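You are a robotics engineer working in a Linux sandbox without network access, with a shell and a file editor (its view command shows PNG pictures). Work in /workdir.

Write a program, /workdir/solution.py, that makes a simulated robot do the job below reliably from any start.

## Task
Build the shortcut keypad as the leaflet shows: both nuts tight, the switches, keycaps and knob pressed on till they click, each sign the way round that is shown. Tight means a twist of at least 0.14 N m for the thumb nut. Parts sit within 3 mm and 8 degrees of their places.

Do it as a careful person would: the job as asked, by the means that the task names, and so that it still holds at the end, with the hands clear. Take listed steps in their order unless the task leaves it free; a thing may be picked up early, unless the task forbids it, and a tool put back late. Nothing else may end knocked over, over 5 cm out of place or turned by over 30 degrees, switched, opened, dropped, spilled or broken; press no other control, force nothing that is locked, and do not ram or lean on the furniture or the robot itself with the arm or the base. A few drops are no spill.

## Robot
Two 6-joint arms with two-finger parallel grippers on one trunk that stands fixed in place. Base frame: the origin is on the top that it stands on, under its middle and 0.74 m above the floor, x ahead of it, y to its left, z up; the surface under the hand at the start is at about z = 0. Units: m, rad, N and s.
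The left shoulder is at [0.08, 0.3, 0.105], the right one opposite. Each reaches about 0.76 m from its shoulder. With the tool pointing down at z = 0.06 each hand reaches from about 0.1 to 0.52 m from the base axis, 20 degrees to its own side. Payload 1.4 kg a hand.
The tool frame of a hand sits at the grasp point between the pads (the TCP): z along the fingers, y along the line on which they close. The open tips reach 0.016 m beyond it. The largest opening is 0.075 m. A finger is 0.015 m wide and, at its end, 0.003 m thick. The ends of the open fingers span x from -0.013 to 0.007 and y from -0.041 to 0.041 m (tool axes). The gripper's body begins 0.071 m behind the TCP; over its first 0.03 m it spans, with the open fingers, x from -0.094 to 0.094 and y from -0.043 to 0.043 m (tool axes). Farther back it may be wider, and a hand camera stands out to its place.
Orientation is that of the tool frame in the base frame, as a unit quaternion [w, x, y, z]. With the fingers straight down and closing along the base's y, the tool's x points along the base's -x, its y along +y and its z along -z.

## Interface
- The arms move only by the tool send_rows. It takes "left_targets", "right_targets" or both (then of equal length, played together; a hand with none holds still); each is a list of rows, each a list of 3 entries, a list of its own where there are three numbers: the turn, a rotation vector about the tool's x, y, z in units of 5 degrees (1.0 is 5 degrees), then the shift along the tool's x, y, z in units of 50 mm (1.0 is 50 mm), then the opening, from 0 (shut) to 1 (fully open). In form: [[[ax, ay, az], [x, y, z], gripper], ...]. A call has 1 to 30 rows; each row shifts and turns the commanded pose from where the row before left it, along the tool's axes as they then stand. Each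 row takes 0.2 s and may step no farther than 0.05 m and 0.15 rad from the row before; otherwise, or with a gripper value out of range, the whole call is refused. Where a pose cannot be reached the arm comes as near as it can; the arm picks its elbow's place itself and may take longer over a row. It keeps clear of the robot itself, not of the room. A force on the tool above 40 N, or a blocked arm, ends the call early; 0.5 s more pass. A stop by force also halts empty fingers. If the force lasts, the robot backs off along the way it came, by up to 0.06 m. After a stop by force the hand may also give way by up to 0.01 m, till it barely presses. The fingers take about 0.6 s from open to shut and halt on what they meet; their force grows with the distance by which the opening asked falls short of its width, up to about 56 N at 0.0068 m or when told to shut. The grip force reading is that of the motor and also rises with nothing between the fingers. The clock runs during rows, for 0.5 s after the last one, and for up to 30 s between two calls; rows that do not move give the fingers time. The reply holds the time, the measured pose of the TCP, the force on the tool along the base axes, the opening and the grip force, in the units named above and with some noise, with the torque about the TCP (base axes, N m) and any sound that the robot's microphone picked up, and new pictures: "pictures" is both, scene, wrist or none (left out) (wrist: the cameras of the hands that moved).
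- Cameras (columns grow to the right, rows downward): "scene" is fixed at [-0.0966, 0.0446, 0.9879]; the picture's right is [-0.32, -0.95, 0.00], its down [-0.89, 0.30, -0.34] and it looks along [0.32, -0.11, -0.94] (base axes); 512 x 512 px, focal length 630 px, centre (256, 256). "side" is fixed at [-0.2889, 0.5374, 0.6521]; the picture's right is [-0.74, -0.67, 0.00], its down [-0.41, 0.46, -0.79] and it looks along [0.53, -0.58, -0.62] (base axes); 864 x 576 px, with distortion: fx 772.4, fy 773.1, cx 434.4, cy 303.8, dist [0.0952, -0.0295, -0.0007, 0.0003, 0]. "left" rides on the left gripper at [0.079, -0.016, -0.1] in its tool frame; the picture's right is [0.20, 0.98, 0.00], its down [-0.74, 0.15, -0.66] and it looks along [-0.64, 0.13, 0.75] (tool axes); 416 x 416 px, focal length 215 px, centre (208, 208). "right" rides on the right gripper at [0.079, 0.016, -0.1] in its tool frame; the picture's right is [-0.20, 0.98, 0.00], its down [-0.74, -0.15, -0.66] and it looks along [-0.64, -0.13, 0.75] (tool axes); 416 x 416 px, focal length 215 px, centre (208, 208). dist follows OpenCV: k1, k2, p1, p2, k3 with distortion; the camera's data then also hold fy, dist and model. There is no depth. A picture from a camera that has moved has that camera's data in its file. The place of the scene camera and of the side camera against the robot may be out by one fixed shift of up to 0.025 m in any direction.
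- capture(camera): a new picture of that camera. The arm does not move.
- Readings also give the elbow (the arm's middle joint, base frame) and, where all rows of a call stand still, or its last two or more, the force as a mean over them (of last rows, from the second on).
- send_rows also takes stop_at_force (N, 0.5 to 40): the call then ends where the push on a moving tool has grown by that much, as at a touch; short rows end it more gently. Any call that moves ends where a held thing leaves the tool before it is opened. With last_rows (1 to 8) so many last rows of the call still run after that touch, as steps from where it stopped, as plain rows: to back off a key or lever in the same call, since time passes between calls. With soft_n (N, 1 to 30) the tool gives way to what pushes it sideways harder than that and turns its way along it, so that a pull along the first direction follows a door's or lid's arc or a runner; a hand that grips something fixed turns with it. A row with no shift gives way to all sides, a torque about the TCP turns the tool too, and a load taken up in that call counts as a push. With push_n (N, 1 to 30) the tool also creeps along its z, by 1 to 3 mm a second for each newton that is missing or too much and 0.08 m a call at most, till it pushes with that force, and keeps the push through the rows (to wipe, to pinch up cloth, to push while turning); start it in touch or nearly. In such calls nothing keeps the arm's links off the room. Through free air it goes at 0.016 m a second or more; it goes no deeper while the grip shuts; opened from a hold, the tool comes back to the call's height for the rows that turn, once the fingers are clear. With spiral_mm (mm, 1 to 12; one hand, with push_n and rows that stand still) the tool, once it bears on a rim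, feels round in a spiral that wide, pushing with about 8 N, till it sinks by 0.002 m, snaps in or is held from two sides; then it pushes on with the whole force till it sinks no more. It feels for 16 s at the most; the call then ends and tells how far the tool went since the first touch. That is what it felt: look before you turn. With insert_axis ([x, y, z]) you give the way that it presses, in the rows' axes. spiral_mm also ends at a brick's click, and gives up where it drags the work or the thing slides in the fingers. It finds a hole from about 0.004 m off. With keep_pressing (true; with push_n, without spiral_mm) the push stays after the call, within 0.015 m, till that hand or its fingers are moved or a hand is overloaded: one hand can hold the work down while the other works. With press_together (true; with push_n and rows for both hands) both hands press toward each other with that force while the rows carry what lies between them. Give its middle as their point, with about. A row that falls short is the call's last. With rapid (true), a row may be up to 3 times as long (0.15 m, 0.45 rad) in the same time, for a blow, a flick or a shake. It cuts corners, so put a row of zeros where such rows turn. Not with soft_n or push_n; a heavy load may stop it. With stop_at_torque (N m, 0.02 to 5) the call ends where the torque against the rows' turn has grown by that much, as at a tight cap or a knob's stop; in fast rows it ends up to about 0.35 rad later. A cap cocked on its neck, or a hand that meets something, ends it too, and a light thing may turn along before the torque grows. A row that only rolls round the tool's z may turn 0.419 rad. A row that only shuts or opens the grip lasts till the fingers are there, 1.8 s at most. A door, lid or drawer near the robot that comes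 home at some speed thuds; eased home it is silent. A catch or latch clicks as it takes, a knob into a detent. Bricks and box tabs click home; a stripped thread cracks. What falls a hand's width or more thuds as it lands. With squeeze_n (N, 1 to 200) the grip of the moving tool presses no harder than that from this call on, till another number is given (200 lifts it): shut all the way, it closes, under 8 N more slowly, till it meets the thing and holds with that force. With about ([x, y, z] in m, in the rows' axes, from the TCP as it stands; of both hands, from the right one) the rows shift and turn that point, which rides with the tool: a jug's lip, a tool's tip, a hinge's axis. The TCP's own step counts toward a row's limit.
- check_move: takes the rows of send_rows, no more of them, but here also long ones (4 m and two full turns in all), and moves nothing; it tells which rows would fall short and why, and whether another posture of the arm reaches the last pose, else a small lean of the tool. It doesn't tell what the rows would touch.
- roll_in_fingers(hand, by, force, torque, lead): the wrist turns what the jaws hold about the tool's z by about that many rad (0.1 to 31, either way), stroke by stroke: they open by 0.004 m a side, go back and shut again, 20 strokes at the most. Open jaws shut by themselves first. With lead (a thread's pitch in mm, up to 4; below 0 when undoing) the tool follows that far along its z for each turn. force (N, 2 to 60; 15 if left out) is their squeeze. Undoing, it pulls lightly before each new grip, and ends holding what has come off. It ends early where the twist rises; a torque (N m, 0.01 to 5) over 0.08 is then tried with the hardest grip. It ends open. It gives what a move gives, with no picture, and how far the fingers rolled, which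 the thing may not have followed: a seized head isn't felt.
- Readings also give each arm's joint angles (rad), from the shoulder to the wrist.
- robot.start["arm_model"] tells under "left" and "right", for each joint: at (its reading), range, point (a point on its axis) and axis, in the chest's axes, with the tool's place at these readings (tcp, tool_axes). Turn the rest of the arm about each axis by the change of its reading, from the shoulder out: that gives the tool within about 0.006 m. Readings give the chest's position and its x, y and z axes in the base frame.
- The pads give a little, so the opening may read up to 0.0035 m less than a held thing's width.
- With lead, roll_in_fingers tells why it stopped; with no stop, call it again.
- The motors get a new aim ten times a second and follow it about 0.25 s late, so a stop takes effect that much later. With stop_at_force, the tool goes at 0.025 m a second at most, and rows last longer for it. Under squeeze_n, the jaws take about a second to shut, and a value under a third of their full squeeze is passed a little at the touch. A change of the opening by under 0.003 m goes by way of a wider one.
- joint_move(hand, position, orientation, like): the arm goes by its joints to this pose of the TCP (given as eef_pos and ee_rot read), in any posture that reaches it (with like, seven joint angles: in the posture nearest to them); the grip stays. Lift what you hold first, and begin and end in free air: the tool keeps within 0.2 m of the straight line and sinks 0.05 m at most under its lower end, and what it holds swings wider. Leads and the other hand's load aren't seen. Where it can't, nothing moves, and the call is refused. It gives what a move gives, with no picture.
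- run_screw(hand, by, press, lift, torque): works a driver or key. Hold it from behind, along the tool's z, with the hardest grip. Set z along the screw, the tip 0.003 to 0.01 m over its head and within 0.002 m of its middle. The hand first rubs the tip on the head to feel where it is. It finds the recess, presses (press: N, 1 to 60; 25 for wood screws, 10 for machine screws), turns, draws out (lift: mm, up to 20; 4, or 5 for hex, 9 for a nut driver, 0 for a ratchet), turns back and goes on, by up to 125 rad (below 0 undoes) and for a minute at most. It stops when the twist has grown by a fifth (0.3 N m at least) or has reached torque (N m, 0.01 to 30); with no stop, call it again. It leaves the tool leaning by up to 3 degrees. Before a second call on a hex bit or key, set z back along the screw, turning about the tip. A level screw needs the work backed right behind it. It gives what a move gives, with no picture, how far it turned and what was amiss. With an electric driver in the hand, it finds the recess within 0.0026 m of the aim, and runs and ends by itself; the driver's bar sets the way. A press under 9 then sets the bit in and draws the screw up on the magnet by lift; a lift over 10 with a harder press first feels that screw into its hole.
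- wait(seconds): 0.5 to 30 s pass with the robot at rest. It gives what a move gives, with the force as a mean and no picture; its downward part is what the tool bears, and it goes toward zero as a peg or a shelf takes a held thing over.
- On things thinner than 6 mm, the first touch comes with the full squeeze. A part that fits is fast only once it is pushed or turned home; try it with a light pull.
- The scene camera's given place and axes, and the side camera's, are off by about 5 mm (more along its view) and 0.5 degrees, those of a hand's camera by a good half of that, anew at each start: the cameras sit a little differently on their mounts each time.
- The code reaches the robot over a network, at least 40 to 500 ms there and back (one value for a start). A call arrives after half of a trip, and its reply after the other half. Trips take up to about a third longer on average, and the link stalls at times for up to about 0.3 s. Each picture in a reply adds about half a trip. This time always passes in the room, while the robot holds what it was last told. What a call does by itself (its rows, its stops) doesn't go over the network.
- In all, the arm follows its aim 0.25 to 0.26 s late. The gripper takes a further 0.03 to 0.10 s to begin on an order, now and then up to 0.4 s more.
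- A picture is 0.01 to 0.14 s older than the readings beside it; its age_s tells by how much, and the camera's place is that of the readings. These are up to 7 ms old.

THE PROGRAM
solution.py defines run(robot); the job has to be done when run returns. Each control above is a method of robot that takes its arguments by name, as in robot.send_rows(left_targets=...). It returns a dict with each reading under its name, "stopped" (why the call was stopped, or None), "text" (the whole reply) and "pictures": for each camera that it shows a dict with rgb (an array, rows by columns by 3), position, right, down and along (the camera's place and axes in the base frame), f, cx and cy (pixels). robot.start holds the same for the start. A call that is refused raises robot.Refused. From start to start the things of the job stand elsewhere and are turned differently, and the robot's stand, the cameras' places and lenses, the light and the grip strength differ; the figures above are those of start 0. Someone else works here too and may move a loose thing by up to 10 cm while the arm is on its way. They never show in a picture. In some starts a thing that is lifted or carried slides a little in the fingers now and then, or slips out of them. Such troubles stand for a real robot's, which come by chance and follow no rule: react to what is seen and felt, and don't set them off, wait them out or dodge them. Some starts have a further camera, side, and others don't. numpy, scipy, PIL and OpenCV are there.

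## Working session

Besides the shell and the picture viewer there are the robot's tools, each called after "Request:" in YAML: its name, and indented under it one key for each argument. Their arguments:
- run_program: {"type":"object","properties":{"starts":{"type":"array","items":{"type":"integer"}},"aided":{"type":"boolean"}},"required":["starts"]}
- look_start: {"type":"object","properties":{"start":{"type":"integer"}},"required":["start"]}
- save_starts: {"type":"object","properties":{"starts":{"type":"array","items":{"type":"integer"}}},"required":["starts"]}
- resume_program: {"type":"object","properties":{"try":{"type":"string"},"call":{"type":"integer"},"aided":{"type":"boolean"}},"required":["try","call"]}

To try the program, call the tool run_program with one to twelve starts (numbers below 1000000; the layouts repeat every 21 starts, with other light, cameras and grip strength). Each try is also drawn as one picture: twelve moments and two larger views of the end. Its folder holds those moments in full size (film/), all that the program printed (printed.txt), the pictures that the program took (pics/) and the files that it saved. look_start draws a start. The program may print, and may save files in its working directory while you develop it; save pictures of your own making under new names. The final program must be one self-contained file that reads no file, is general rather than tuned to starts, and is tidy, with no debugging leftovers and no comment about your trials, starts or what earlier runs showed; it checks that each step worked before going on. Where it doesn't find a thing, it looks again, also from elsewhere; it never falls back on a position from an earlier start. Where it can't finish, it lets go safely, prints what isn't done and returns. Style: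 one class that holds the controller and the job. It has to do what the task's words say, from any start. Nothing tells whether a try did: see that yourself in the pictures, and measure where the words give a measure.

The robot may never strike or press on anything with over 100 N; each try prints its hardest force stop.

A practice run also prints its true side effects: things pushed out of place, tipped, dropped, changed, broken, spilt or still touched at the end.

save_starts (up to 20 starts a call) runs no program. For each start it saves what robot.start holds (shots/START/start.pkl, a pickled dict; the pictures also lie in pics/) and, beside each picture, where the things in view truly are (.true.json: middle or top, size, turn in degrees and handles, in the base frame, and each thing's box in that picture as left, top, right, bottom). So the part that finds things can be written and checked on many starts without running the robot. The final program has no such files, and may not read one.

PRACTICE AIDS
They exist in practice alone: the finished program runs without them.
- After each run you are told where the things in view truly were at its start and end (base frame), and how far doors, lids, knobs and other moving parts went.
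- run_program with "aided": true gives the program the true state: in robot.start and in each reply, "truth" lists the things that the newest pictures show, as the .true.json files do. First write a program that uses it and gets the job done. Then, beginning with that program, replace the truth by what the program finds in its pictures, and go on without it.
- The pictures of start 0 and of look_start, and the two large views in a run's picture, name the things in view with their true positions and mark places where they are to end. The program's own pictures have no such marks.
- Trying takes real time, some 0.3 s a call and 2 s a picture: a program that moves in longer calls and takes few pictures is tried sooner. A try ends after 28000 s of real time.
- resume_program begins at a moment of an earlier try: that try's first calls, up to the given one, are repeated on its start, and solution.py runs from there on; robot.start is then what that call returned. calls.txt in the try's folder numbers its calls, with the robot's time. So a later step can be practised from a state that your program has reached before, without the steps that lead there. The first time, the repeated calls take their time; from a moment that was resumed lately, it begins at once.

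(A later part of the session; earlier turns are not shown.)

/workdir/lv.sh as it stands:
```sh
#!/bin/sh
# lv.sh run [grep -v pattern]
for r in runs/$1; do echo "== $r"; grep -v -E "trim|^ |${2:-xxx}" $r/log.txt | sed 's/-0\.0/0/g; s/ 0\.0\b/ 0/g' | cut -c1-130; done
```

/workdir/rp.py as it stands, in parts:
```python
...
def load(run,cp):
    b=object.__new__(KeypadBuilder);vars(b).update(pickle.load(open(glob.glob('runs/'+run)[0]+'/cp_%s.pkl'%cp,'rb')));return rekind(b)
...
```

```bash
cd /workdir; ./lv.sh 043_start64 'stroke|checkpoint|studs|table|before|window' | sed 's/, /,/g' | cut -d' ' -f1,3- | cut -c1-100 | head -330
```

```text
==
32 plan board right True 3.0 0.00 2 [122.2 -71.9]
34 keypad 0.44 [0.2 -0.7 -2.4 1.4 -1.0 0] #0
37 confirm board 0.47 [-0.4 0.1 0.7] #3
47 gap 11.0 [59.2 1.5 18.2]
51 load 0.49 [-0.5 -0.4 -0.7 -0.7 0.3 -0.2] #5
58 sunk 30.7 [-1.8 -0.3 1.8 0.5 3.6 0.1] 1.6 []
59 sunk 24.3 [-0.7 -0.3 1.2 0.5 3.1 0.1] 3.4 []
60 sunk 18.0 [-0.6 -0.4 4.3 0.4 3.1 0.1] 5.9 []
61 pressed [-0.8 -0.1 2.9 0.5 3.1 0.1] 8.9 []
62 eased [-1.5 -0.2 3.9 0.5 3.3 0.1] 0.42 []
64 left []
66 plan plate right True 3.2 0.00 2 [123.6 -72.3]
68 keypad 0.49 [-0.7 0.6 1.4 0.2 0.8 -0.3] #6
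71 confirm plate 0.68 [0.2 -0.5 0.3] #9
86 gap 47.6 [-20.5 -0.4 6.1]
89 load 0.58 [-0.3 0 0.1 -1.4 -0.7 -0.3] #11
93 sunk 31.7 [-1.8 0 -3.5 0.9 4.0 0] -0.71 []
94 sunk 26.3 [-0.5 -0.3 -1.3 0.9 3.8 0.1] 1.2 []
95 sunk 21.0 [-0.3 -0.5 1.7 0.9 4.0 0] 4.7 []
96 pressed [-0.1 -0.2 1.5 1.0 3.9 0] 9.2 []
97 eased [-1.0 -0.4 2.1 0.9 4.2 0.1] 0.66 []
99 left []
116 plan first nut left False 7.1 1.0 15 [360.0 60.0]
118 confirm first nut 0.41 [-2.1 -0.6 0.4] #12
126 gap 20.7 [1.1 1.1 20.7]
135 plan first nut left True 0.56 0.00 2 [124.6 -168.0]
137 confirm first nut 0.43 [-2.5 -0.9 -0.5] #14
147 gap 20.5 [-1.6 1.5 18.7]
150 load 0.31 [0 -0.1 -0.5 0 -1.4 0] #16
150 keypad 0.54 [-4.3 -0.1 -0.6 0.6 -1.0 1.2] #17
159 keypad 0.56 [-0.8 1.7 0.7 0.7 0.2 -0.2] #18
170 keypad 0.55 [0.0 0.8 0 0.2 -0.1 -0.1] #19
176 keypad 0.55 [-0.3 -1.4 0.1 -0.1 -0.1 0] #20
177 sunk 29.7 [-1.9 -0.9 3.6 -1.8 -2.1 -1.0] -0.17 []
178 load 0.32 [0.0 0 0.1 -0.2 0.4 0] #21
178 keypad 0.56 [0.3 0.2 0 0 0 0] #22
182 keypad 0.54 [-0.1 0.6 0.3 0.1 0.1 0] #23
188 keypad 0.55 [-0.1 -0.6 -0.3 0.1 0 0.1] #24
199 keypad 0.55 [0.2 0.4 0 -0.2 0 -0.1] #25
200 sunk 29.7 [0.1 -2.2 3.6 -0.4 -0.4 0] 0.47 []
201 load 0.28 [0 0 0.1 -0.3 1.3 0] #26
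201 keypad 0.54 [0.2 0 0 0 0 -0.1] #27
204 keypad 0.54 [0.0 0.2 0.4 0.2 0 0.1] #28
205 sunk 29.7 [0.2 0.3 3.3 0.5 -0.7 0.1] 0.55 []
206 load 0.30 [0 0 0 0 -1.4 0] #29
206 keypad 0.55 [-0.6 0.2 -0.1 0 0 0] #30
211 keypad 0.55 [0.3 -0.7 -0.3 -0.2 0 0] #31
222 keypad 0.55 [0.6 0.2 -0.2 -0.1 -0.2 0.1] #32
232 keypad 0.55 [0.0 -0.5 -0.3 -0.1 0.1 0] #33
233 sunk 29.7 [0.2 0.2 4.1 1.2 0 -0.1] 0.69 []
234 load 0.27 [0 0 0.6 0.1 1.1 0] #34
234 keypad 0.55 [0.0 -0.3 0.1 0 0 0.1] #35
236 keypad 0.55 [-0.9 0.4 0.8 0.3 0.2 -0.1] #36
243 keypad 0.54 [0.4 0.5 -0.1 0 -0.1 0] #37
251 keypad 0.55 [-0.3 -0.1 -0.2 0 0.1 -0.1] #38
252 sunk 29.7 [0.6 1.0 5.6 0.8 -0.9 0] -1.9 []
253 load 0.29 [0 0 0.1 0.1 0.9 0] #39
253 keypad 0.53 [0.5 0.2 0.1 0 -0.1 0] #40
255 keypad 0.55 [-0.3 -0.8 0.4 0 0 0.1] #41
262 keypad 0.56 [0.0 0.8 -0.1 0.1 0 0] #42
266 keypad 0.54 [-0.2 -0.6 0 0.1 -0.1 0] #43
267 sunk 29.7 [0.3 1.5 4.1 0.9 -0.9 -0.1] -0.52 []
268 load 0.26 [0 0 -0.1 0.1 -0.4 0] #44
268 keypad 0.54 [0.2 0.4 0 0 0 0] #45
274 keypad 0.55 [0.2 0 -0.1 -0.1 0 0] #46
275 sunk 29.7 [0.4 -0.4 7.0 0.3 -0.3 0.1] -1.9 []
276 load 0.28 [0 0 0.1 0 1.1 0] #47
276 keypad 0.54 [0.0 0.1 0 0 0 0.1] #48
281 keypad 0.56 [-0.5 0 0.5 0 0.1 -0.1] #49
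284 keypad 0.56 [0.2 0 -0.2 0.1 0 0] #50
285 sunk 29.7 [0.7 1.3 7.4 0.4 -0.5 -0.1] -4.9 []
286 load 0.29 [0 0.1 0 -0.3 -0.1 0] #51
286 keypad 0.55 [-0.1 0 0 0 0 0.2] #52
291 keypad 0.55 [0.6 -0.5 -0.1 0 0.1 -0.1] #53
302 keypad 0.55 [-0.3 0.3 -0.3 -0.1 0.1 -0.1] #54
307 keypad 0.55 [0.7 -0.2 -0.2 -0.2 -0.3 0] #55
308 sunk 29.7 [-0.7 0.8 7.1 1.0 -0.2 0] -1.2 []
309 load 0.31 [0 0 0 -0.2 0.3 0] #56
309 keypad 0.55 [-0.7 0.4 0 0 0 0.1] #57
321 keypad 0.56 [0.2 -0.6 0.1 0.1 0.1 0] #58
327 keypad 0.55 [-0.1 0.2 0 0.1 0 0] #59
328 sunk 29.7 [0.4 -0.4 9.0 0.8 -0.5 -0.2] 1.0 []
329 load 0.26 [-0.1 0 -0.1 -0.1 -0.4 0] #60
329 keypad 0.55 [0.1 0.2 0.1 0 0 0.1] #61
329 MISHAP the first nut does not go in []
338 plan first nut left True 0.79 0.00 2 [125.8 -173.2]
341 confirm first nut 0.43 [4.6 2.6 -0.5] #62
353 gap 20.9 [-1.2 -0.9 17.3]
356 load 0.32 [0 -0.1 0.4 0.1 -1.3 0] #64
356 keypad 0.58 [1.2 -2.9 -3.3 -0.7 -0.1 0.8] #65
368 keypad 0.58 [-0.3 1.3 0.1 0.3 -0.1 -0.4] #66
372 keypad 0.57 [0.5 0.5 -0.3 0 -0.2 -0.2] #67
383 keypad 0.57 [-0.2 0.2 -0.1 0.1 -0.1 0] #68
384 sunk 29.7 [0.6 1.5 2.2 2.4 -0.7 0.1] 0.52 []
385 pressed [0.4 0.9 -0.4 2.3 -0.6 0.1] 5.5 []
386 eased [0.3 1.1 0.1 2.3 -0.6 0.1] -0.34 []
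388 left []
447 keypad 0.53 [4.7 0.5 3.1 -1.3 1.1 -1.0] #69
600 draw [0.0 -1.0 2.0 10.0 12.0 16.0 23.0 24.0 39.0] 19.8
606 plan second nut left True 0.41 0.00 2 [120.4 22.9]
608 confirm second nut 0.43 [6.5 4.3 -0.6] #70
622 gap 19.7 [-0.8 -0.8 19.9]
625 load 0.31 [-0.2 -0.1 -0.8 0.4 -0.6 0] #72
625 keypad 0.47 [-1.3 -1.0 -0.3 0 -0.8 0.9] #73
633 keypad 0.42 [0.3 0 1.0 0.2 0.4 0] #74
637 keypad 0.42 [0.1 -0.1 -0.3 0 -0.1 -0.1] #75
638 sunk 29.7 [0.0 0.3 5.3 2.0 -0.3 -0.2] 3.7 []
639 load 0.31 [-0.1 -0.1 0.2 0.2 0.4 0] #76
639 keypad 0.41 [0.2 -0.1 0 0 0 0.2] #77
645 keypad 0.44 [0.0 0.3 0.6 0.3 0.1 -0.1] #78
646 sunk 29.7 [0.7 0.3 5.2 1.6 -0.3 -0.3] 3.4 []
647 load 0.29 [-0.1 0 -0.2 0.2 0.2 0] #79
647 keypad 0.42 [0.0 -0.1 0 0 0 0] #80
655 keypad 0.43 [-0.1 0.3 -0.4 0 -0.2 -0.1] #81
656 sunk 29.7 [0.7 0.3 4.7 1.6 -0.2 -0.3] 4.1 []
657 load 0.29 [0 0.1 -0.1 -0.1 0 0] #82
657 keypad 0.42 [0.2 -0.3 0 0 0 0.1] #83
669 keypad 0.43 [-0.2 0 0.4 -0.3 0.2 -0.1] #84
670 sunk 29.7 [0.7 1.2 4.5 2.0 -0.1 -0.7] 3.6 []
671 load 0.30 [-0.1 0 0.3 0.1 0.4 0] #85
671 keypad 0.40 [0.0 -0.4 0 0 0 0.1] #86
680 keypad 0.43 [0.2 0.6 -0.2 0.1 -0.1 -0.1] #87
681 keypad 0.43 [0 0.1 0.2 0.1 0.1 0] #88
682 sunk 29.7 [0.8 0.3 4.7 1.8 -0.4 -0.5] 3.5 []
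683 load 0.31 [0.0 0 0.1 0.1 -0.1 0] #89
683 keypad 0.40 [-0.1 -0.3 0 0 0 0] #90
691 keypad 0.42 [-0.2 0.1 0 -0.2 -0.2 -0.1] #91
692 keypad 0.42 [0.1 -0.1 0.1 -0.3 0 0] #92
693 sunk 29.7 [0.5 -0.3 0.5 1.6 0.3 -0.4] 1.8 []
694 pressed [0 -2.7 -2.4 1.7 0.6 -0.4] 3.6 []
695 eased [0.2 -2.2 -2.2 1.8 0.5 -0.5] 0.19 []
697 left []
700 keypad 0.45 [0.8 -0.2 -0.4 -1.2 -1.4 0.3] #93
806 draw [0.0 10.0 21.0 22.0 28.0 40.0] 20.8
810 plan red switch left True 3.6 0.00 2 [125.1 -132.9]
812 confirm red switch 0.47 [-5.1 8.7 -0.5] #94
820 gap 14.8 [-0.3 1.6 20.9]
823 load 0.37 [-0.5 0 1.1 0.1 2.8 -0.1] #96
823 keypad 0.50 [1.0 -1.5 2.0 -1.1 0 -0.3] #97
831 keypad 0.47 [-1.7 0.4 -4.0 -0.6 0.7 -0.3] #98
833 keypad 0.46 [0.0 0.7 0 -0.3 0.2 -0.1] #99
835 keypad 0.47 [-0.1 -0.2 -0.2 -0.5 0 0] #100
836 sunk 19.7 [0 -1.8 5.7 -7.1 1.3 0.6] 0.39 []
837 load 0.31 [-0.2 0 -1.2 -0.2 -1.1 -0.4] #101
837 keypad 0.46 [0 0.2 0.1 0 0 0] #102
849 keypad 0.46 [-0.6 -0.6 -0.6 0 0.2 0.1] #103
855 keypad 0.47 [0.4 0.5 0.4 -0.4 -0.1 0] #104
862 keypad 0.46 [-0.3 -0.4 -0.2 -0.1 0.2 0] #105
863 sunk 19.7 [-0.1 0.3 2.2 -2.1 0.9 0.1] -0.20 []
864 short ["row 3 (row 3: the arm would meet the robot's body; short by 0.007 m and 0 rad)"]
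864 pressed [-1.1 0 -1.3 -1.7 1.2 0.1] 05 ['snap']
865 eased [-1.1 -0.1 -0.9 -1.9 1.2 0] -0.85 ['snap']
867 left ['snap','pop']
871 plan blue switch right True 3.7 0.00 2 [123.9 -109.8]
873 confirm blue switch 0.48 [-1.2 -1.3 -0.6] #106
881 gap 14.6 [-1.9 1.5 22.6]
884 load 0.37 [-0.1 -0.1 1.0 0.2 -0.1 0.2] #108
884 keypad 0.43 [2.6 1.5 2.2 4.4 1.0 -1.0] #109
890 keypad 0.43 [-0.8 0.4 0.3 -0.3 0.6 0.2] #110
892 keypad 0.42 [-0.2 -0.2 0.2 -0.3 0.3 -0.1] #111
893 sunk 19.7 [0.0 -0.6 -0.2 -1.7 0.6 0.7] 1.3 ['snap']
894 pressed [-0.3 0.5 -1.4 -1.7 0.8 0.7] 16.1 ['snap']
895 eased [0.1 -0.4 -0.5 -1.9 0.6 0.7] 0.76 ['snap']
897 left ['snap','pop']
899 plan yellow switch right True 3.1 0.00 2 [122.5 -83.5]
901 confirm yellow switch 0.46 [-0.6 -2.4 -0.7] #112
910 gap 15.1 [-1.9 1.2 21.3]
913 load 0.36 [-0.5 -0.1 2.8 -0.1 2.9 -0.2] #114
913 keypad 0.48 [1.7 -0.4 -0.3 0.3 -1.3 -0.1] #115
925 keypad 0.45 [-1.2 0.2 0 -0.9 0.9 0.1] #116
929 keypad 0.43 [-0.6 -0.3 -0.4 -0.3 0.3 0] #117
932 keypad 0.43 [0.1 -0.1 0.3 -0.3 -0.1 0] #118
933 sunk 19.7 [2.8 -0.6 7.4 1.0 -0.4 0.4] 6.8 []
934 load 0.22 [-0.2 0 1.1 0 2.1 0] #119
934 keypad 0.44 [-0.5 0.2 0.1 0 0 0.1] #120
941 keypad 0.43 [0.2 -0.3 -0.1 0 0.1 -0.1] #121
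949 keypad 0.44 [0.3 0.2 0.4 0.2 -0.1 0] #122
954 keypad 0.44 [0.0 0.2 -0.3 0 0.1 0.1] #123
955 sunk 19.7 [-1.3 -0.6 4.2 -0.1 1.7 0.1] 4.5 []
956 load 0.34 [-0.4 -0.1 -1.3 -0.1 3.8 -0.3] #124
956 keypad 0.44 [-0.4 -0.4 0.1 0 0 0] #125
963 keypad 0.44 [0.1 0.5 0.1 0.1 0.4 0.1] #126
967 keypad 0.44 [0.4 0.1 0.1 0.9 -0.9 -0.1] #127
968 sunk 19.7 [1.3 -0.1 8.3 -1.1 2.2 1.0] 7.5 []
969 load 0.20 [-0.3 0 3.3 0 -0.1 0] #128
969 keypad 0.44 [0 0 0 0 0 0] #129
981 keypad 0.45 [0.2 0.2 -0.2 0.3 -0.2 0] #130
982 sunk 19.7 [0.8 -0.3 6.8 -0.6 2.5 0.9] 6.4 []
983 load 0.31 [-0.2 0 -3.4 -0.1 1.2 -0.2] #131
983 keypad 0.45 [-0.1 -0.4 0 0 0 0] #132
994 keypad 0.46 [0.0 0.5 -0.1 0.1 0 0.1] #133
1005 keypad 0.44 [0.0 -0.3 0.5 0 -0.1 0] #134
1007 keypad 0.46 [0 0.2 -0.1 0.2 0.1 -0.1] #135
1008 sunk 19.7 [-0.2 -1.2 5.0 -2.3 2.9 3.1] 5.4 []
1009 load 0.31 [-0.1 -0.1 -1.2 0 -1.4 -0.2] #136
1009 keypad 0.45 [-0.2 -0.2 0 0 0 0] #137
1021 keypad 0.47 [0.4 0.2 -0.3 0 0 -0.1] #138
1026 keypad 0.47 [-0.1 0.1 0 -0.2 0.1 0.1] #139
1027 sunk 19.7 [-0.9 1.0 4.4 0.5 4.0 1.4] 4.1 []
1028 load 0.24 [-0.4 -0.1 3.1 0.1 3.8 0.2] #140
1028 keypad 0.47 [0 0 0 0 0 0] #141
1039 keypad 0.45 [0.0 0.1 0 0.2 0 0] #142
1040 sunk 19.7 [1.3 -0.9 10.2 0.2 2.0 0.6] 9.6 []
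1041 load 0.30 [-0.4 0 -0.8 0 1.1 0.1] #143
1041 keypad 0.47 [0.2 -0.6 0 0 0 -0.1] #144
1049 keypad 0.46 [0.1 -0.1 0 -0.2 -0.2 -0.1] #145
1050 sunk 19.7 [1.3 -1.1 9.7 0.8 2.4 -0.5] 9.5 []
1051 load 0.29 [-0.2 0 -0.5 0 1.3 0] #146
1051 keypad 0.47 [-0.2 0.1 0 0 0 0.1] #147
1054 keypad 0.47 [0.5 0.5 0.4 0.1 -0.1 0.1] #148
1065 keypad 0.48 [-0.3 -0.1 -0.4 -0.2 0 0] #149
1066 keypad 0.47 [-0.1 0 0.3 0 0 0] #150
1067 sunk 19.7 [1.4 -1.4 8.8 -0.8 2.6 1.8] 7.9 []
1068 load 0.31 [0.1 0.1 0.5 0 -1.4 0.1] #151
1068 keypad 0.48 [0.3 -0.1 0 0 0 -0.1] #152
1076 keypad 0.46 [-0.1 0.2 -0.1 0 0.2 0.1] #153
1077 sunk 19.7 [0.5 -1.4 6.9 -0.9 1.5 1.5] 6.1 []
1078 load 0.32 [-0.3 0 -1.1 0 1.0 0] #154
1078 keypad 0.46 [-0.3 -0.3 0 0 0 0] #155
1078 MISHAP the yellow switch does not go in []
1087 plan yellow switch right True 3.1 0.00 2 [122.8 -83.7]
1089 confirm yellow switch 0.50 [-0.9 -0.7 -0.8] #156
1097 gap 14.8 [0.7 0.2 21.4]
1100 load 0.39 [-0.2 0.1 0.3 -0.4 4.3 0.1] #158
1100 keypad 0.47 [1.3 0.1 -0.6 -0.2 -0.2 0] #159
1106 keypad 0.44 [-1.0 0.1 0.1 0.5 0.2 0] #160
1115 keypad 0.46 [0.2 0 0 0 0 0] #161
1116 sunk 19.7 [0 -0.6 1.3 -1.8 0.3 0] 2.9 []
1117 pressed [-0.3 1.0 -0.9 -1.6 0.4 -0.1] 16.6 ['snap']
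1118 eased [-0.1 -0.5 0.6 -2.0 0.2 0] 1.2 ['snap','pop']
1120 left ['snap','pop']
1124 plan green switch left True 3.0 0.00 2 [122.5 -59.1]
1126 confirm green switch 0.42 [1.8 5.8 -0.4] #162
1134 gap 14.9 [-5.8 5.8 17.4]
1137 load 0.33 [-0.4 0 -0.2 0.1 2.6 0.1] #164
1137 keypad 0.46 [-2.4 -0.6 -2.4 -0.3 -1.2 1.2] #165
1142 keypad 0.42 [1.4 0.9 0.7 0.4 -0.6 0] #166
1145 keypad 0.43 [0.3 -0.1 0 -0.4 0.1 0] #167
1156 keypad 0.40 [-0.1 -0.1 0.1 -0.1 0.1 0] #168
1157 sunk 19.7 [0.4 -0.3 2.8 -0.1 0 -0.3] 0.89 []
1158 load 0.29 [0.1 0 -1.8 0 -0.2 -0.1] #169
1158 keypad 0.40 [0.4 -0.2 0 0 0 -0.1] #170
1161 keypad 0.41 [-0.6 0.3 0 0.4 0 0] #171
1166 keypad 0.41 [-0.2 0.1 -0.1 -0.2 0 0] #172
1167 sunk 19.7 [0.7 0.2 2.0 0.5 -0.4 -0.3] 1.2 []
1168 pressed [-1.4 -2.0 -1.2 0.2 0.2 0] 16.9 []
1169 eased [-0.2 -0.7 0.4 0.2 0 -0.1] 0.10 []
1171 left []
1173 plan brown switch left True 3.0 0.00 2 [121.3 -36.9]
1175 confirm brown switch 0.43 [-2.4 -0.4 -0.4] #173
1186 gap 14.9 [0.5 0.8 21.6]
1189 load 0.40 [-0.3 -0.1 -0.5 -0.3 2.9 -0.1] #175
1189 keypad 0.44 [-1.5 -1.1 -0.8 -0.3 0.5 0.1] #176
1197 keypad 0.38 [1.2 1.0 1.4 0.3 -0.4 -0.2] #177
1208 keypad 0.38 [0.8 -0.4 -0.1 -0.1 -0.2 0.1] #178
1211 keypad 0.39 [-0.1 0.1 0 -0.1 0 -0.1] #179
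1212 sunk 19.7 [-0.2 -0.4 -1.8 -0.6 -0.4 -0.2] -0.72 ['snap']
1213 pressed [-1.0 -1.7 -4.0 -0.7 -0.1 -0.1] 14.8 ['snap']
1214 eased [-0.3 -0.6 -2.4 -0.7 -0.3 -0.2] 0.16 ['snap']
1216 left ['snap','pop']
1220 plan teal keycap right False 6.2 0.00 2 [280.0 -80.0]
1222 confirm teal keycap 0.52 [-1.7 -2.4 -0.2] #180
1236 gap 17.5 [-1.0 -0.4 17.5]
1245 plan teal keycap right True 1.8 0.00 2 [124.3 -132.6]
1247 confirm teal keycap 0.50 [-3.9 -2.1 -0.7] #182
1253 gap 17.6 [-4.5 0.7 15.4]
1256 load 0.49 [0.2 0 -0.2 -0.1 -2.8 0.2] #184
1256 keypad 0.35 [2.0 0.6 1.4 0.1 1.3 -0.8] #185
1260 keypad 0.36 [-0.5 0.5 0.2 1.2 0.2 -0.2] #186
1271 keypad 0.35 [0.1 0.3 -0.2 0.7 0 0] #187
1272 sunk 31.5 [-0.1 -0.3 -0.6 -2.0 2.1 0.9] 1.5 ['snap']
1273 pressed [0.2 0.3 -1.4 -1.7 2.3 0.8] 16.1 ['snap']
1274 eased [-0.4 0 -0.8 -1.8 2.7 0.8] 1.0 ['snap']
1276 left ['snap']
1278 plan orange keycap right True 2.9 0.00 2 [122.8 -106.2]
1280 confirm orange keycap 0.57 [-1.0 -1.0 -0.5] #188
1293 gap 17.7 [-2.7 0.4 16.5]
1296 load 0.47 [0.0 0 0.5 0.2 -0.2 0.4] #190
1296 keypad 0.44 [-0.4 -0.7 0.9 -1.1 0 0] #191
1301 keypad 0.44 [-0.2 -0.2 -0.5 0.2 0.3 0] #192
1302 keypad 0.44 [0.0 0 -0.1 0.1 0 0] #193
1303 sunk 31.5 [-1.1 0 -0.1 0.3 2.8 0.6] 1.4 ['snap']
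1304 pressed [0.5 0.3 -1.4 0.5 2.5 0.7] 15.7 ['snap']
1305 eased [-0.7 0.3 -0.6 0.5 2.7 0.7] 0.70 ['snap']
1307 left ['snap']
1309 plan purple keycap right True 1.5 0.00 2 [123.0 -82.7]
1311 confirm purple keycap 0.46 [-0.1 -2.6 -0.6] #194
1319 gap 17.6 [-4.5 -3.6 15.9]
1322 load 0.47 [0.3 0.1 0.2 -0.2 -1.8 0.1] #196
1322 keypad 0.49 [0.5 0.7 -0.5 -0.1 -0.1 0.1] #197
1326 keypad 0.48 [-0.1 -0.1 0.4 0.3 -0.2 0] #198
1330 keypad 0.47 [-0.3 -0.4 -0.3 0.2 0.2 -0.1] #199
1331 keypad 0.47 [0.1 0.1 0.2 0 -0.1 0] #200
1332 sunk 31.5 [0.0 -0.3 -0.8 -0.5 1.8 -0.1] 0.63 ['snap']
1333 pressed [0.7 0 -2.0 -0.4 1.8 -0.1] 15.5 ['snap']
1334 eased [0.1 -0.3 -1.1 -0.5 1.9 -0.1] 0.68 ['snap']
1336 left ['snap']
1338 plan pink keycap right True 1.4 0.00 2 [122.7 -58.7]
1340 confirm pink keycap 0.54 [-1.0 0.2 0.1] #201
1349 gap 17.1 [0.3 0.1 17.0]
1352 load 0.50 [0.2 0 0 0.2 -2.4 0.3] #203
1352 keypad 0.50 [0.8 -0.3 0.4 -0.7 -0.5 0.2] #204
1359 keypad 0.49 [-0.4 0.4 -0.2 0.3 0.5 0] #205
1360 sunk 31.5 [-0.1 0.1 1.5 -0.3 0.7 0.9] 1.4 []
1361 pressed [0.4 0.2 -2.1 -0.1 0.7 1.1] 15.4 ['snap']
1362 eased [0.3 -0.3 -1.1 -0.3 0.6 1.1] 0.63 ['snap']
1364 left ['snap']
1366 plan cream keycap right True 1.5 0.00 2 [122.2 -34.4]
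1368 confirm cream keycap 0.60 [-1.6 0.7 -0.3] #206
1375 gap 17.5 [-0.9 -0.2 16.9]
1378 load 0.54 [-0.1 -0.1 0 0.2 -1.1 0.5] #208
1378 keypad 0.50 [-0.2 -1.4 1.0 -2.5 0.3 0.3] #209
1386 keypad 0.47 [-0.6 0.5 -0.2 1.1 0.2 -0.3] #210
1392 keypad 0.47 [0.1 -0.4 0.1 0 0 0] #211
1393 keypad 0.47 [0 0.1 0 0.1 0 -0.1] #212
1394 sunk 31.5 [-0.7 -0.3 -0.1 -1.0 1.1 0.5] 0.51 []
1395 pressed [0.4 0.3 -2.8 -0.7 1.0 0.5] 15.0 ['snap']
1396 eased [-0.2 -0.2 -1.8 -0.9 1.0 0.6] 0.51 ['snap']
1398 left ['snap']
1400 plan knob right True 0.47 0.00 2 [122.6 -10.9]
1402 confirm knob 0.46 [-0.4 -4.5 -0.6] #213
1412 gap 21.0 [-0.3 0.1 19.2]
1415 load 0.27 [0.6 0 1.6 0.2 -0.2 0] #215
1415 keypad 0.50 [0.5 0.9 -0.8 0.9 0.2 0] #216
1422 keypad 0.49 [-0.1 0.2 0.1 0.3 -0.2 0] #217
1423 sunk 28.0 [0.0 -1.1 -1.1 -2.3 0.3 0.5] 0.21 []
1424 pressed [0.0 -0.3 -3.5 -2.3 0.4 0.6] 14.6 ['snap']
1425 eased [-0.2 -1.1 -2.1 -2.4 0.5 0.7] 0.90 ['snap']
1427 left ['snap']
```

```bash
cd /workdir && cat > hs.py <<'E'
import pickle,glob,sys,re
for run in sorted(glob.glob('runs/'+sys.argv[1])):
  L=pickle.load(open(run+'/log.pkl','rb'));last={};out=[]
  cps={int(l.split()[0]):l.split(None,3)[3].strip() for l in open(run+'/log.txt') if 'checkpoint' in l}
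  for i,(n,k,r) in enumerate(L):
    if r.get('heard'): out.append('%d %r'%(i,r['heard']))
    for t in r.get('truth') or []:
        if 'key' in t['name'] and 'base' not in t['name'] and .02<t['centre'][2]<.0395:
            v=(t['foot_top_z'],t['tilt'])
            if last.get(t['name'])!=v: out.append('%d %s%s %d-%d t%d'%(i,t['name'][:3],t['name'][-3:],v[0][0]*1e3,v[0][1]*1e3,v[1]));last[t['name']]=v
    if i in cps: out.append('\n  ['+cps[i]+']')
  print(run,'; '.join(out))
E
python3 hs.py '043_start6[458]' | grep -v -E '^  \[(board|plate|first|second)'
```

```text
runs/043_start64 
  [red switch]; 821 redtch 31-47 t1; 824 redtch 28-45 t5; 825 redtch 26-44 t5; 826 redtch 25-42 t5; 834 redtch 27-45 t5; 835 redtch 28-45 t5; 836 redtch 24-41 t5; 837 redtch 25-43 t5; 838 redtch 31-48 t5; 839 redtch 30-47 t5; 840 redtch 28-45 t5; 845 redtch 31-48 t5; 846 redtch 27-44 t4; 851 redtch 28-44 t4; 859 redtch 27-43 t4; 861 redtch 26-43 t4; 863 redtch 22-38 t4; 864 'snap'; 864 redtch 19-36 t3; 866 'pop'; 866 redtch 20-35 t0; 
  [blue switch]; 885 blutch 26-41 t1; 886 blutch 28-44 t0; 888 blutch 29-45 t0; 889 blutch 29-44 t0; 891 blutch 28-44 t0; 893 'snap'; 893 blutch 20-36 t2; 894 blutch 20-35 t0; 896 'pop'; 
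  [yellow switch]; 911 yeltch 30-45 t1; 914 yeltch 27-43 t3; 916 yeltch 26-43 t4; 918 yeltch 26-42 t4; 919 yeltch 25-41 t4; 920 yeltch 25-42 t4; 923 yeltch 26-42 t4; 924 yeltch 25-41 t4; 935 yeltch 25-42 t5; 936 yeltch 25-42 t6; 951 yeltch 24-41 t6; 955 yeltch 19-37 t8; 956 yeltch 21-39 t8; 957 yeltch 24-43 t10; 958 yeltch 26-44 t10; 968 yeltch 25-43 t11; 970 yeltch 24-42 t9; 973 yeltch 25-42 t9; 975 yeltch 25-43 t9; 982 yeltch 20-38 t11; 984 yeltch 23-42 t10; 985 yeltch 24-42 t10; 993 yeltch 24-42 t11; 999 yeltch 24-43 t11; 1001 yeltch 25-43 t11; 1002 yeltch 24-43 t11; 1006 yeltch 25-43 t11; 1008 yeltch 21-40 t13; 1009 yeltch 22-41 t13; 1010 yeltch 29-47 t9; 1012 yeltch 30-47 t9; 1013 yeltch 30-48 t9; 1027 yeltch 21-40 t13; 1028 yeltch 25-44 t14; 1029 yeltch 24-43 t13; 1030 yeltch 25-44 t13; 1033 yeltch 26-44 t13; 1036 yeltch 25-44 t13; 1040 yeltch 25-44 t14; 1041 yeltch 25-44 t15; 1042 yeltch 23-42 t14; 1045 yeltch 24-43 t14; 1048 yeltch 25-44 t14; 1050 yeltch 24-44 t16; 1051 yeltch 25-44 t16; 1052 yeltch 25-44 t15; 1055 yeltch 26-45 t15; 1057 yeltch 27-46 t15; 1063 yeltch 26-46 t15; 1064 yeltch 27-46 t15; 1065 yeltch 26-46 t15; 1067 yeltch 24-44 t17; 1069 yeltch 25-43 t13; 1071 yeltch 25-44 t13; 1077 yeltch 22-41 t14; 1081 yeltch 20-39 t14; 1101 yeltch 27-45 t6; 1102 yeltch 27-44 t6; 1104 yeltch 26-44 t6; 1105 yeltch 26-43 t6; 1107 yeltch 25-42 t6; 1111 yeltch 24-42 t6; 1112 yeltch 24-41 t6; 1116 yeltch 20-37 t8; 1117 'snap'; 1117 yeltch 20-36 t2; 1118 'pop'; 1119 yeltch 20-35 t0; 
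  [green switch]; 1138 gretch 26-43 t4; 1139 gretch 29-45 t3; 1143 gretch 27-43 t3; 1146 gretch 26-43 t3; 1148 gretch 26-42 t3; 1149 gretch 24-41 t3; 1156 gretch 25-41 t3; 1157 gretch 23-40 t3; 1158 gretch 27-44 t3; 1163 gretch 28-44 t3; 1164 gretch 27-44 t3; 1165 gretch 26-43 t3; 1167 gretch 24-41 t4; 1168 gretch 22-39 t3; 1170 gretch 21-36 t0; 
  [brown switch]; 1187 brotch 29-44 t1; 1188 brotch 29-45 t1; 1190 brotch 25-42 t4; 1191 brotch 24-41 t4; 1193 brotch 25-41 t4; 1198 brotch 23-40 t4; 1200 brotch 22-39 t4; 1202 brotch 21-38 t4; 1203 brotch 20-37 t4; 1205 'snap'; 1205 brotch 19-36 t3; 1207 brotch 19-36 t2; 1211 brotch 20-36 t2; 1213 brotch 20-36 t1; 1215 'pop'; 1215 gretch 21-37 t0; 1215 brotch 20-35 t0; 1216 gretch 21-36 t0; 
  [teal keycap]; 1237 teacap 31-42 t1; 1239 teacap 22-34 t2; 1254 teacap 31-42 t1; 1268 redtch 20-35 t1; 1269 redtch 20-36 t2; 1269 teacap 33-44 t0; 1270 'snap'; 1270 redtch 20-35 t1; 1270 teacap 32-43 t0; 1271 redtch 20-36 t1; 1271 teacap 32-43 t1; 1272 redtch 19-35 t0; 1272 teacap 31-42 t0; 1273 redtch 19-35 t1; 1273 teacap 31-42 t1; 1274 teacap 31-43 t1; 1275 redtch 20-35 t0; 1275 teacap 32-43 t0; 
  [orange keycap]; 1294 oracap 30-41 t1; 1295 oracap 31-42 t1; 1303 'snap'; 1303 blutch 19-35 t1; 1303 oracap 31-43 t4; 1304 blutch 19-35 t0; 1304 oracap 31-43 t1; 1305 blutch 19-35 t1; 1306 blutch 20-35 t0; 1306 oracap 32-43 t0; 
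  [purple keycap]; 1320 purcap 31-43 t1; 1321 purcap 32-43 t1; 1329 yeltch 20-36 t3; 1332 'snap'; 1332 yeltch 19-35 t1; 1332 purcap 31-43 t1; 1333 yeltch 19-35 t0; 1333 purcap 31-42 t0; 1334 purcap 31-43 t0; 1335 yeltch 20-35 t0; 1335 purcap 32-43 t0; 
  [pink keycap]; 1350 pincap 33-44 t0; 1360 pincap 34-45 t1; 1361 'snap'; 1361 gretch 19-35 t0; 1361 pincap 31-42 t0; 1362 pincap 31-43 t0; 1363 gretch 20-35 t0; 1363 pincap 32-43 t0; 
  [cream keycap]; 1376 crecap 33-44 t1; 1394 brotch 19-35 t0; 1394 crecap 32-44 t2; 1395 'snap'; 1395 crecap 31-42 t0; 1396 crecap 31-43 t0; 1397 brotch 20-35 t0; 1397 crecap 32-43 t0; 
  [knob]; 1424 'snap'
runs/043_start65 
  [red switch]; 389 redtch 28-44 t1; 404 redtch 31-48 t4; 407 redtch 30-47 t4; 410 redtch 25-42 t4; 411 redtch 29-47 t5; 412 redtch 28-45 t4; 420 redtch 29-46 t4; 421 redtch 28-45 t4; 424 redtch 25-42 t4; 425 redtch 29-46 t4; 426 redtch 28-44 t3; 431 redtch 28-45 t3; 433 redtch 27-43 t3; 434 redtch 28-44 t3; 437 redtch 29-45 t3; 440 redtch 28-45 t3; 441 redtch 25-41 t3; 442 redtch 24-41 t3; 443 redtch 25-41 t3; 444 redtch 20-40 t23; 
  [blue switch]; 483 blutch 31-47 t1; 486 blutch 25-41 t3; 487 blutch 26-42 t3; 488 blutch 26-42 t2; 492 blutch 25-41 t3; 496 blutch 24-41 t3; 497 blutch 24-40 t3; 498 blutch 25-41 t3; 503 blutch 24-41 t3; 506 blutch 23-40 t3; 507 blutch 24-40 t3; 508 blutch 25-41 t3; 509 blutch 24-40 t3; 510 blutch 23-40 t3; 512 'snap'; 512 blutch 19-36 t4; 513 blutch 19-36 t2; 515 blutch 20-35 t0; 
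  [yellow switch]; 531 yeltch 26-42 t3; 532 yeltch 25-42 t3; 533 yeltch 26-42 t3; 534 yeltch 27-43 t3; 536 yeltch 26-43 t3; 539 yeltch 26-42 t3; 543 yeltch 26-43 t3; 544 yeltch 25-42 t3; 552 yeltch 25-41 t3; 553 yeltch 26-42 t3; 554 yeltch 28-45 t5; 557 yeltch 29-45 t5; 558 yeltch 29-46 t5; 562 yeltch 28-45 t5; 566 yeltch 24-41 t4; 567 yeltch 26-43 t5; 568 yeltch 27-45 t5; 569 yeltch 28-45 t5; 574 yeltch 27-44 t5; 576 yeltch 28-45 t5; 578 yeltch 27-44 t5; 583 yeltch 26-44 t5; 584 yeltch 26-43 t5; 586 yeltch 25-42 t5; 587 yeltch 27-45 t5; 588 yeltch 26-44 t5; 589 yeltch 24-42 t6; 590 yeltch 24-41 t6; 593 yeltch 24-42 t6; 595 yeltch 24-41 t6; 596 yeltch 23-41 t6; 598 yeltch 20-37 t6; 599 yeltch 20-37 t5; 601 yeltch 21-37 t0; 602 yeltch 21-36 t0; 
  [green switch]; 622 gretch 31-47 t1; 626 gretch 30-47 t4; 628 gretch 29-46 t4; 629 gretch 26-43 t4; 631 gretch 30-47 t4; 632 gretch 27-44 t4; 633 gretch 26-43 t4; 646 gretch 25-42 t4; 648 gretch 22-39 t4; 649 gretch 21-38 t4; 652 gretch 20-37 t4; 656 redtch 20-40 t22; 656 yeltch 21-37 t0; 658 yeltch 21-36 t0; 658 gretch 21-36 t0; 
  [brown switch]; 682 brotch 22-38 t1; 702 brotch 29-44 t0; 705 brotch 30-45 t1; 706 brotch 30-46 t1; 707 brotch 31-47 t1; 714 'snap'; 714 yeltch 21-37 t0; 714 gretch 21-37 t0; 714 brotch 20-36 t3; 715 brotch 20-36 t2; 716 'pop'; 717 'snap'; 717 brotch 20-35 t0; 718 yeltch 21-36 t0; 718 gretch 21-36 t0; 
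  [teal keycap]; 732 teacap 27-39 t1; 777 redtch 20-40 t23; 883 redtch 20-41 t21; 884 redtch 20-40 t24; 908 redtch 20-40 t23; 909 redtch 19-40 t23; 909 teacap 33-46 t8; 910 redtch 20-40 t22; 
  [orange keycap]; 946 oracap 33-45 t3; 948 oracap 32-44 t3; 952 'snap'; 952 oracap 31-43 t2; 953 oracap 32-43 t2; 954 oracap 32-43 t0; 
  [purple keycap]; 977 purcap 30-41 t1; 996 purcap 29-40 t1; 997 purcap 29-41 t1; 1005 yeltch 20-38 t5; 1006 yeltch 21-37 t2; 1007 yeltch 21-36 t0; 1030 'snap'; 1030 yeltch 20-35 t0; 1085 purcap 33-46 t4; 1090 purcap 33-45 t3; 1099 purcap 33-45 t2; 1105 'snap'; 1105 purcap 32-43 t1; 1107 purcap 32-43 t0; 
  [pink keycap]; 1124 pincap 30-41 t1; 1146 pincap 29-41 t1; 1179 gretch 21-37 t1; 1180 gretch 21-37 t2; 1181 gretch 21-37 t3; 1184 'snap'; 1184 gretch 20-36 t1; 1184 pincap 33-45 t2; 1185 gretch 19-35 t1; 1185 pincap 31-43 t2; 1187 gretch 20-35 t0; 1187 pincap 32-43 t0; 
  [cream keycap]; 1206 crecap 34-45 t0; 1208 crecap 18-29 t2; 1236 crecap 34-45 t0; 1255 'snap'; 1255 crecap 31-43 t2; 1258 crecap 32-43 t0; 
  [knob]; 1317 'snap'
runs/043_start68 
  [red switch]; 326 redtch 30-45 t1; 331 redtch 31-48 t5; 333 redtch 30-47 t5; 334 redtch 29-46 t4; 337 redtch 28-45 t4; 339 redtch 24-41 t4; 340 redtch 28-45 t4; 341 redtch 31-48 t4; 350 redtch 24-40 t2; 351 redtch 29-45 t2; 357 redtch 24-40 t3; 358 redtch 20-37 t2; 359 redtch 21-37 t2; 360 redtch 21-36 t0; 
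  [blue switch]; 380 blutch 30-47 t3; 381 blutch 30-46 t3; 386 blutch 29-46 t3; 387 blutch 29-45 t3; 388 blutch 27-43 t3; 390 blutch 26-43 t3; 391 blutch 25-42 t3; 392 blutch 24-41 t3; 394 'snap'; 394 blutch 19-36 t3; 395 blutch 19-36 t2; 397 'pop'; 397 blutch 20-35 t0; 
  [yellow switch]; 414 yeltch 28-45 t5; 415 yeltch 27-45 t5; 418 yeltch 27-44 t5; 423 yeltch 26-43 t5; 425 redtch 21-37 t0; 425 yeltch 20-37 t5; 428 yeltch 21-37 t0; 429 redtch 21-36 t0; 429 yeltch 21-36 t0; 
  [green switch]; 442 gretch 32-47 t1; 459 redtch 21-37 t0; 459 yeltch 21-37 t0; 459 gretch 25-42 t2; 461 gretch 26-42 t2; 462 redtch 21-36 t0; 462 yeltch 21-36 t0; 462 gretch 25-41 t0; 
  [brown switch]; 481 brotch 15-31 t1; 498 brotch 28-44 t2; 501 brotch 27-44 t4; 502 brotch 28-44 t4; 503 brotch 28-45 t4; 504 brotch 29-45 t4; 505 redtch 21-37 t0; 505 yeltch 21-37 t0; 505 brotch 20-37 t6; 508 redtch 21-36 t0; 508 yeltch 21-36 t0; 508 brotch 21-36 t0; 
  [teal keycap]; 525 teacap 30-42 t3; 556 teacap 32-43 t1; 565 'snap'; 565 redtch 20-36 t2; 565 teacap 32-44 t2; 566 redtch 19-35 t0; 566 teacap 31-43 t1; 567 redtch 19-35 t1; 568 redtch 20-35 t0; 568 teacap 32-43 t0; 
  [orange keycap]; 583 oracap 26-38 t1; 584 oracap 28-39 t1; 610 'snap'; 611 'pop, snap'; 611 blutch 19-35 t0; 611 oracap 31-43 t2; 612 blutch 19-35 t1; 613 blutch 20-35 t0; 613 oracap 32-43 t0; 
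  [purple keycap]; 651 purcap 30-41 t1; 658 yeltch 21-36 t1; 659 yeltch 19-35 t0; 660 'snap'; 660 yeltch 20-35 t0; 668 'snap'; 668 purcap 31-42 t0; 669 purcap 31-43 t1; 670 'pop'; 670 brotch 21-37 t0; 670 purcap 32-43 t0; 671 brotch 21-36 t0; 
  [pink keycap]; 718 redtch 19-35 t0; 718 teacap 31-43 t1; 719 redtch 20-42 t33; 719 blutch 19-38 t12; 719 teacap 30-49 t34; 719 oracap 31-46 t12; 720 redtch 21-36 t0; 720 blutch 21-36 t0; 720 teacap 33-44 t0; 720 oracap 33-44 t0
```

```bash
cd /workdir
f(){ ./lv.sh $1 "$2" | sed 's/, /,/g' | cut -d' ' -f1,3- | cut -c1-110; }; f 043_start66 'checkpoint|studs' | tail -22; tail -12 runs/043_start66/log.txt | grep -A1 'kp.py' | grep -v '^--' | cut -c1-110; f 043_start74 'checkpoint|studs' | tail -24; f 043_start67 'checkpoint|studs|keypad|stroke|table|load' | tail -70
```

```text
51 load 0.48 [0.1 0 -0.1 0.1 0.3 -0.2] #5
57 sunk 30.7 [-0.7 0.2 5.5 -0.6 1.6 -0.1] 0.96 []
58 load 0.50 [0.1 -0.1 -0.1 0 0.1 0] #6
63 sunk 30.7 [-0.2 1.0 2.8 -0.4 1.8 -0.4] 0.90 []
64 load 0.49 [0.0 0 0.4 0.3 -0.1 0] #7
68 sunk 30.7 [-1.1 0.3 2.3 -0.4 2.2 -0.4] 0.50 []
69 sunk 24.3 [-0.9 0.2 1.1 -0.4 2.2 -0.4] 3.6 []
70 sunk 18.0 [-1.1 0.3 1.1 -0.4 2.3 -0.4] 4.0 []
71 pressed [-0.8 -0.4 0.6 -0.6 2.5 -0.4] 6.8 []
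72 eased [-0.1 0.4 1.5 -0.4 2.3 -0.4] 0.36 []
74 left []
76 plan plate left True 4.5 0.00 2 [212.9 -19.1]
78 keypad 0.45 [0 1.8 0 1.7 1.8 -0.4] #8
81 confirm plate 0.34 [-4.8 5.6 6.6] #11
90 before 0.48 [0.1 -0.2 0.2 2.6 0 -0.1] #12
91 gap 47.6 [-21.0 0.8 11.6]
94 load 0.45 [0.5 -0.2 1.9 3.6 -0.3 0.6] #13
106 sunk 31.7 [-0.8 -0.4 4.0 0.3 -1.4 -0.3] 1.3 []
107 load 0.47 [0.2 0.2 1.2 1.2 2.2 -0.3] #14
Traceback recent call last):
cv2.error: /io/opencv/modules/imgproc/src/imgwarp.cpp:1703: error: (-215:Assertion failed) !_map1.empty() in f

  File "/workdir/kp.py", line 585, in search
    scores = np.concatenate([self.score(views, shape, part, blur)
  File "/workdir/kp.py", line 575, in score
    down, right = (cv2.remap(slope, pixels.astype(np.float32), None, cv2.INTER_LINEAR)
  File "/workdir/kp.py", line 575, in <genexpr>
    down, right = (cv2.remap(slope, pixels.astype(np.float32), None, cv2.INTER_LINEAR)
63 sunk 30.7 [-0.2 1.8 5.0 -0.9 -0.1 -0.1] 5.3 []
64 load 0.46 [0.0 0 1.2 0.4 -0.4 0.1] #6
69 sunk 30.7 [0 -0.5 1.0 -2.8 -0.5 -0.4] 2.0 []
70 sunk 24.3 [0.0 -0.2 1.8 -3.0 -0.6 -0.3] 5.1 []
71 sunk 18.0 [0.2 -0.2 3.2 -3.1 -0.7 -0.3] 6.4 []
72 pressed [0.9 0.3 2.9 -3.0 -0.9 -0.3] 10.0 []
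73 eased [0.3 -0.8 3.5 -3.1 -0.7 -0.3] 0.04 []
75 left []
77 plan plate right False 10.5 4.8 2 [280.0 280.0]
79 confirm plate 0.70 [0.2 -0.3 1.9] #7
85 before 0.67 [-1.7 -0.1 -0.1 -0.3 0 -0.3] #8
86 gap 47.5 [-16.1 0.4 28.2]
98 plan plate left True 2.9 0.00 2 [242.0 -75.7]
100 keypad 0.49 [0.1 1.6 1.7 0.2 0.4 0.4] #9
103 confirm plate 0.61 [-4.5 0.2 0.7] #12
108 before 0.70 [-0.1 0.1 -0.1 -0.1 0 0] #13
109 gap 47.7 [-19.5 0.6 15.7]
112 load 0.59 [0.1 0 0 -0.4 -0.2 0.2] #14
116 sunk 31.7 [0.0 -0.8 2.5 -0.3 1.3 0.2] 0.08 []
117 sunk 26.3 [0.6 -1.0 4.9 -0.4 1.2 0.1] 8.4 []
118 load 0.62 [0.1 0.1 -0.7 0.3 -1.5 -0.1] #15
Traceback recent call last):
cv2.error: /io/opencv/modules/imgproc/src/imgwarp.cpp:1703: error: (-215:Assertion failed) !_map1.empty() in f

366 before 0.75 [-0.4 0.4 -0.1 0.5 0 -0.2] #51
367 gap 47.5 [-18.5 0.9 12.7]
382 sunk 31.7 [-0.4 -1.1 -2.8 -3.0 2.3 0] -0.27 []
383 sunk 26.3 [0.3 -0.4 -0.9 -3.0 2.3 0] 2.0 []
384 sunk 21.0 [0.4 -0.4 0.4 -2.9 2.2 0] 2.9 []
385 pressed [1.2 -0.8 -1.5 -3.3 2.1 0] 7.0 []
386 eased [0.0 -1.2 -0.7 -3.3 2.4 0] 0.64 []
388 left []
392 plan first nut left True 0.43 0.00 2 [100.9 -116.8]
394 confirm first nut 0.38 [0.4 1.1 0.2] #53
403 before 0.35 [-0.4 0.3 -0.1 0 0 -0.1] #54
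404 gap 19.9 [-5.7 -4.7 18.8]
414 sunk 29.7 [-0.1 0.7 0.1 0.4 0.5 0.5] -3.5 []
415 pressed [-0.2 0.7 -0.3 0.4 0.3 0.4] 4.0 []
416 eased [-0.3 0.4 -0.3 0 0.2 0.7] -3.0 []
418 left []
419 window left 35 6.4
485 draw [0.0 14.0 21.0 14.0 37.0 33.0] 20.6
489 plan second nut left True 0.46 0.00 2 [291.8 -119.4]
491 confirm second nut 0.22 [-2.5 -0.9 -0.1] #59
501 before 0.22 [1.8 1.9 0 0 0 0] #60
502 gap 13.1 [-5.1 1.7 18.5]
502 MISHAP the fingers missed the second nut []
516 plan second nut left True 0.46 0.00 2 [291.8 -119.4]
518 confirm second nut 0.25 [0.7 -2.4 -0.1] #61
526 before 0.24 [1.4 1.0 0 0 0 0] #62
527 gap 12.6 [-2.2 -1.2 18.9]
527 MISHAP the fingers missed the second nut []
541 plan second nut left True 0.46 0.00 2 [291.8 -119.4]
543 confirm second nut 0.26 [-0.7 -0.9 -0.2] #63
550 before 0.22 [2.1 1.8 -0.1 0 0 0.1] #64
551 gap 12.7 [-5.5 -1.7 17.7]
551 MISHAP the fingers missed the second nut []
565 plan second nut left True 0.46 0.00 2 [291.8 -119.4]
567 confirm second nut 0.25 [4.8 -2.6 0] #65
575 before 0.23 [1.0 1.1 0 0 0 0.2] #66
576 gap 13.0 [-2.9 -2.7 20.2]
576 MISHAP the fingers missed the second nut []
590 plan second nut left True 0.46 0.00 2 [291.8 -119.4]
592 confirm second nut 0.23 [4.3 -2.4 -0.1] #67
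602 before 0.21 [1.8 -0.1 0 0 0 0.2] #68
603 gap 12.8 [-3.8 -2.0 17.8]
603 MISHAP the fingers missed the second nut []
617 plan second nut left True 0.46 0.00 2 [291.8 -119.4]
619 confirm second nut 0.25 [4.9 -1.9 0] #69
626 before 0.24 [1.5 2.1 0 0 0 0.5] #70
627 gap 12.7 [-3.3 -0.8 18.4]
627 MISHAP the fingers missed the second nut []
641 plan second nut left True 0.46 0.00 2 [291.8 -119.4]
643 confirm second nut 0.24 [-1.1 -2.0 0.1] #71
649 before 0.24 [1.3 2.1 0 0 0 0.3] #72
650 gap 12.7 [-3.3 -0.6 18.6]
650 MISHAP the fingers missed the second nut []
664 plan second nut left True 0.47 0.00 2 [291.8 -119.4]
666 confirm second nut 0.26 [-1.0 -1.1 0] #73
675 before 0.25 [1.0 0.8 0 0 0 0.5] #74
676 gap 12.9 [-1.2 -0.1 19.5]
676 MISHAP the fingers missed the second nut []
690 plan second nut left True 0.47 0.00 2 [291.8 -119.4]
692 confirm second nut 0.26 [-0.2 -0.6 0.1] #75
699 before 0.23 [1.1 1.7 0 0 0 0.2] #76
700 gap 12.9 [-3.9 -0.9 17.6]
700 MISHAP the fingers missed the second nut []
714 plan second nut left True 0.47 0.00 2 [291.8 -119.4]
716 confirm second nut 0.25 [0.1 1.2 -0.1] #77
724 before 0.23 [1.1 1.0 0 0 0 0.1] #78
725 gap 12.7 [-2.2 -1.3 19.1]
725 MISHAP the fingers missed the second nut []
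Traceback recent call last):
kp.Stuck: second nut could not be fitted
```

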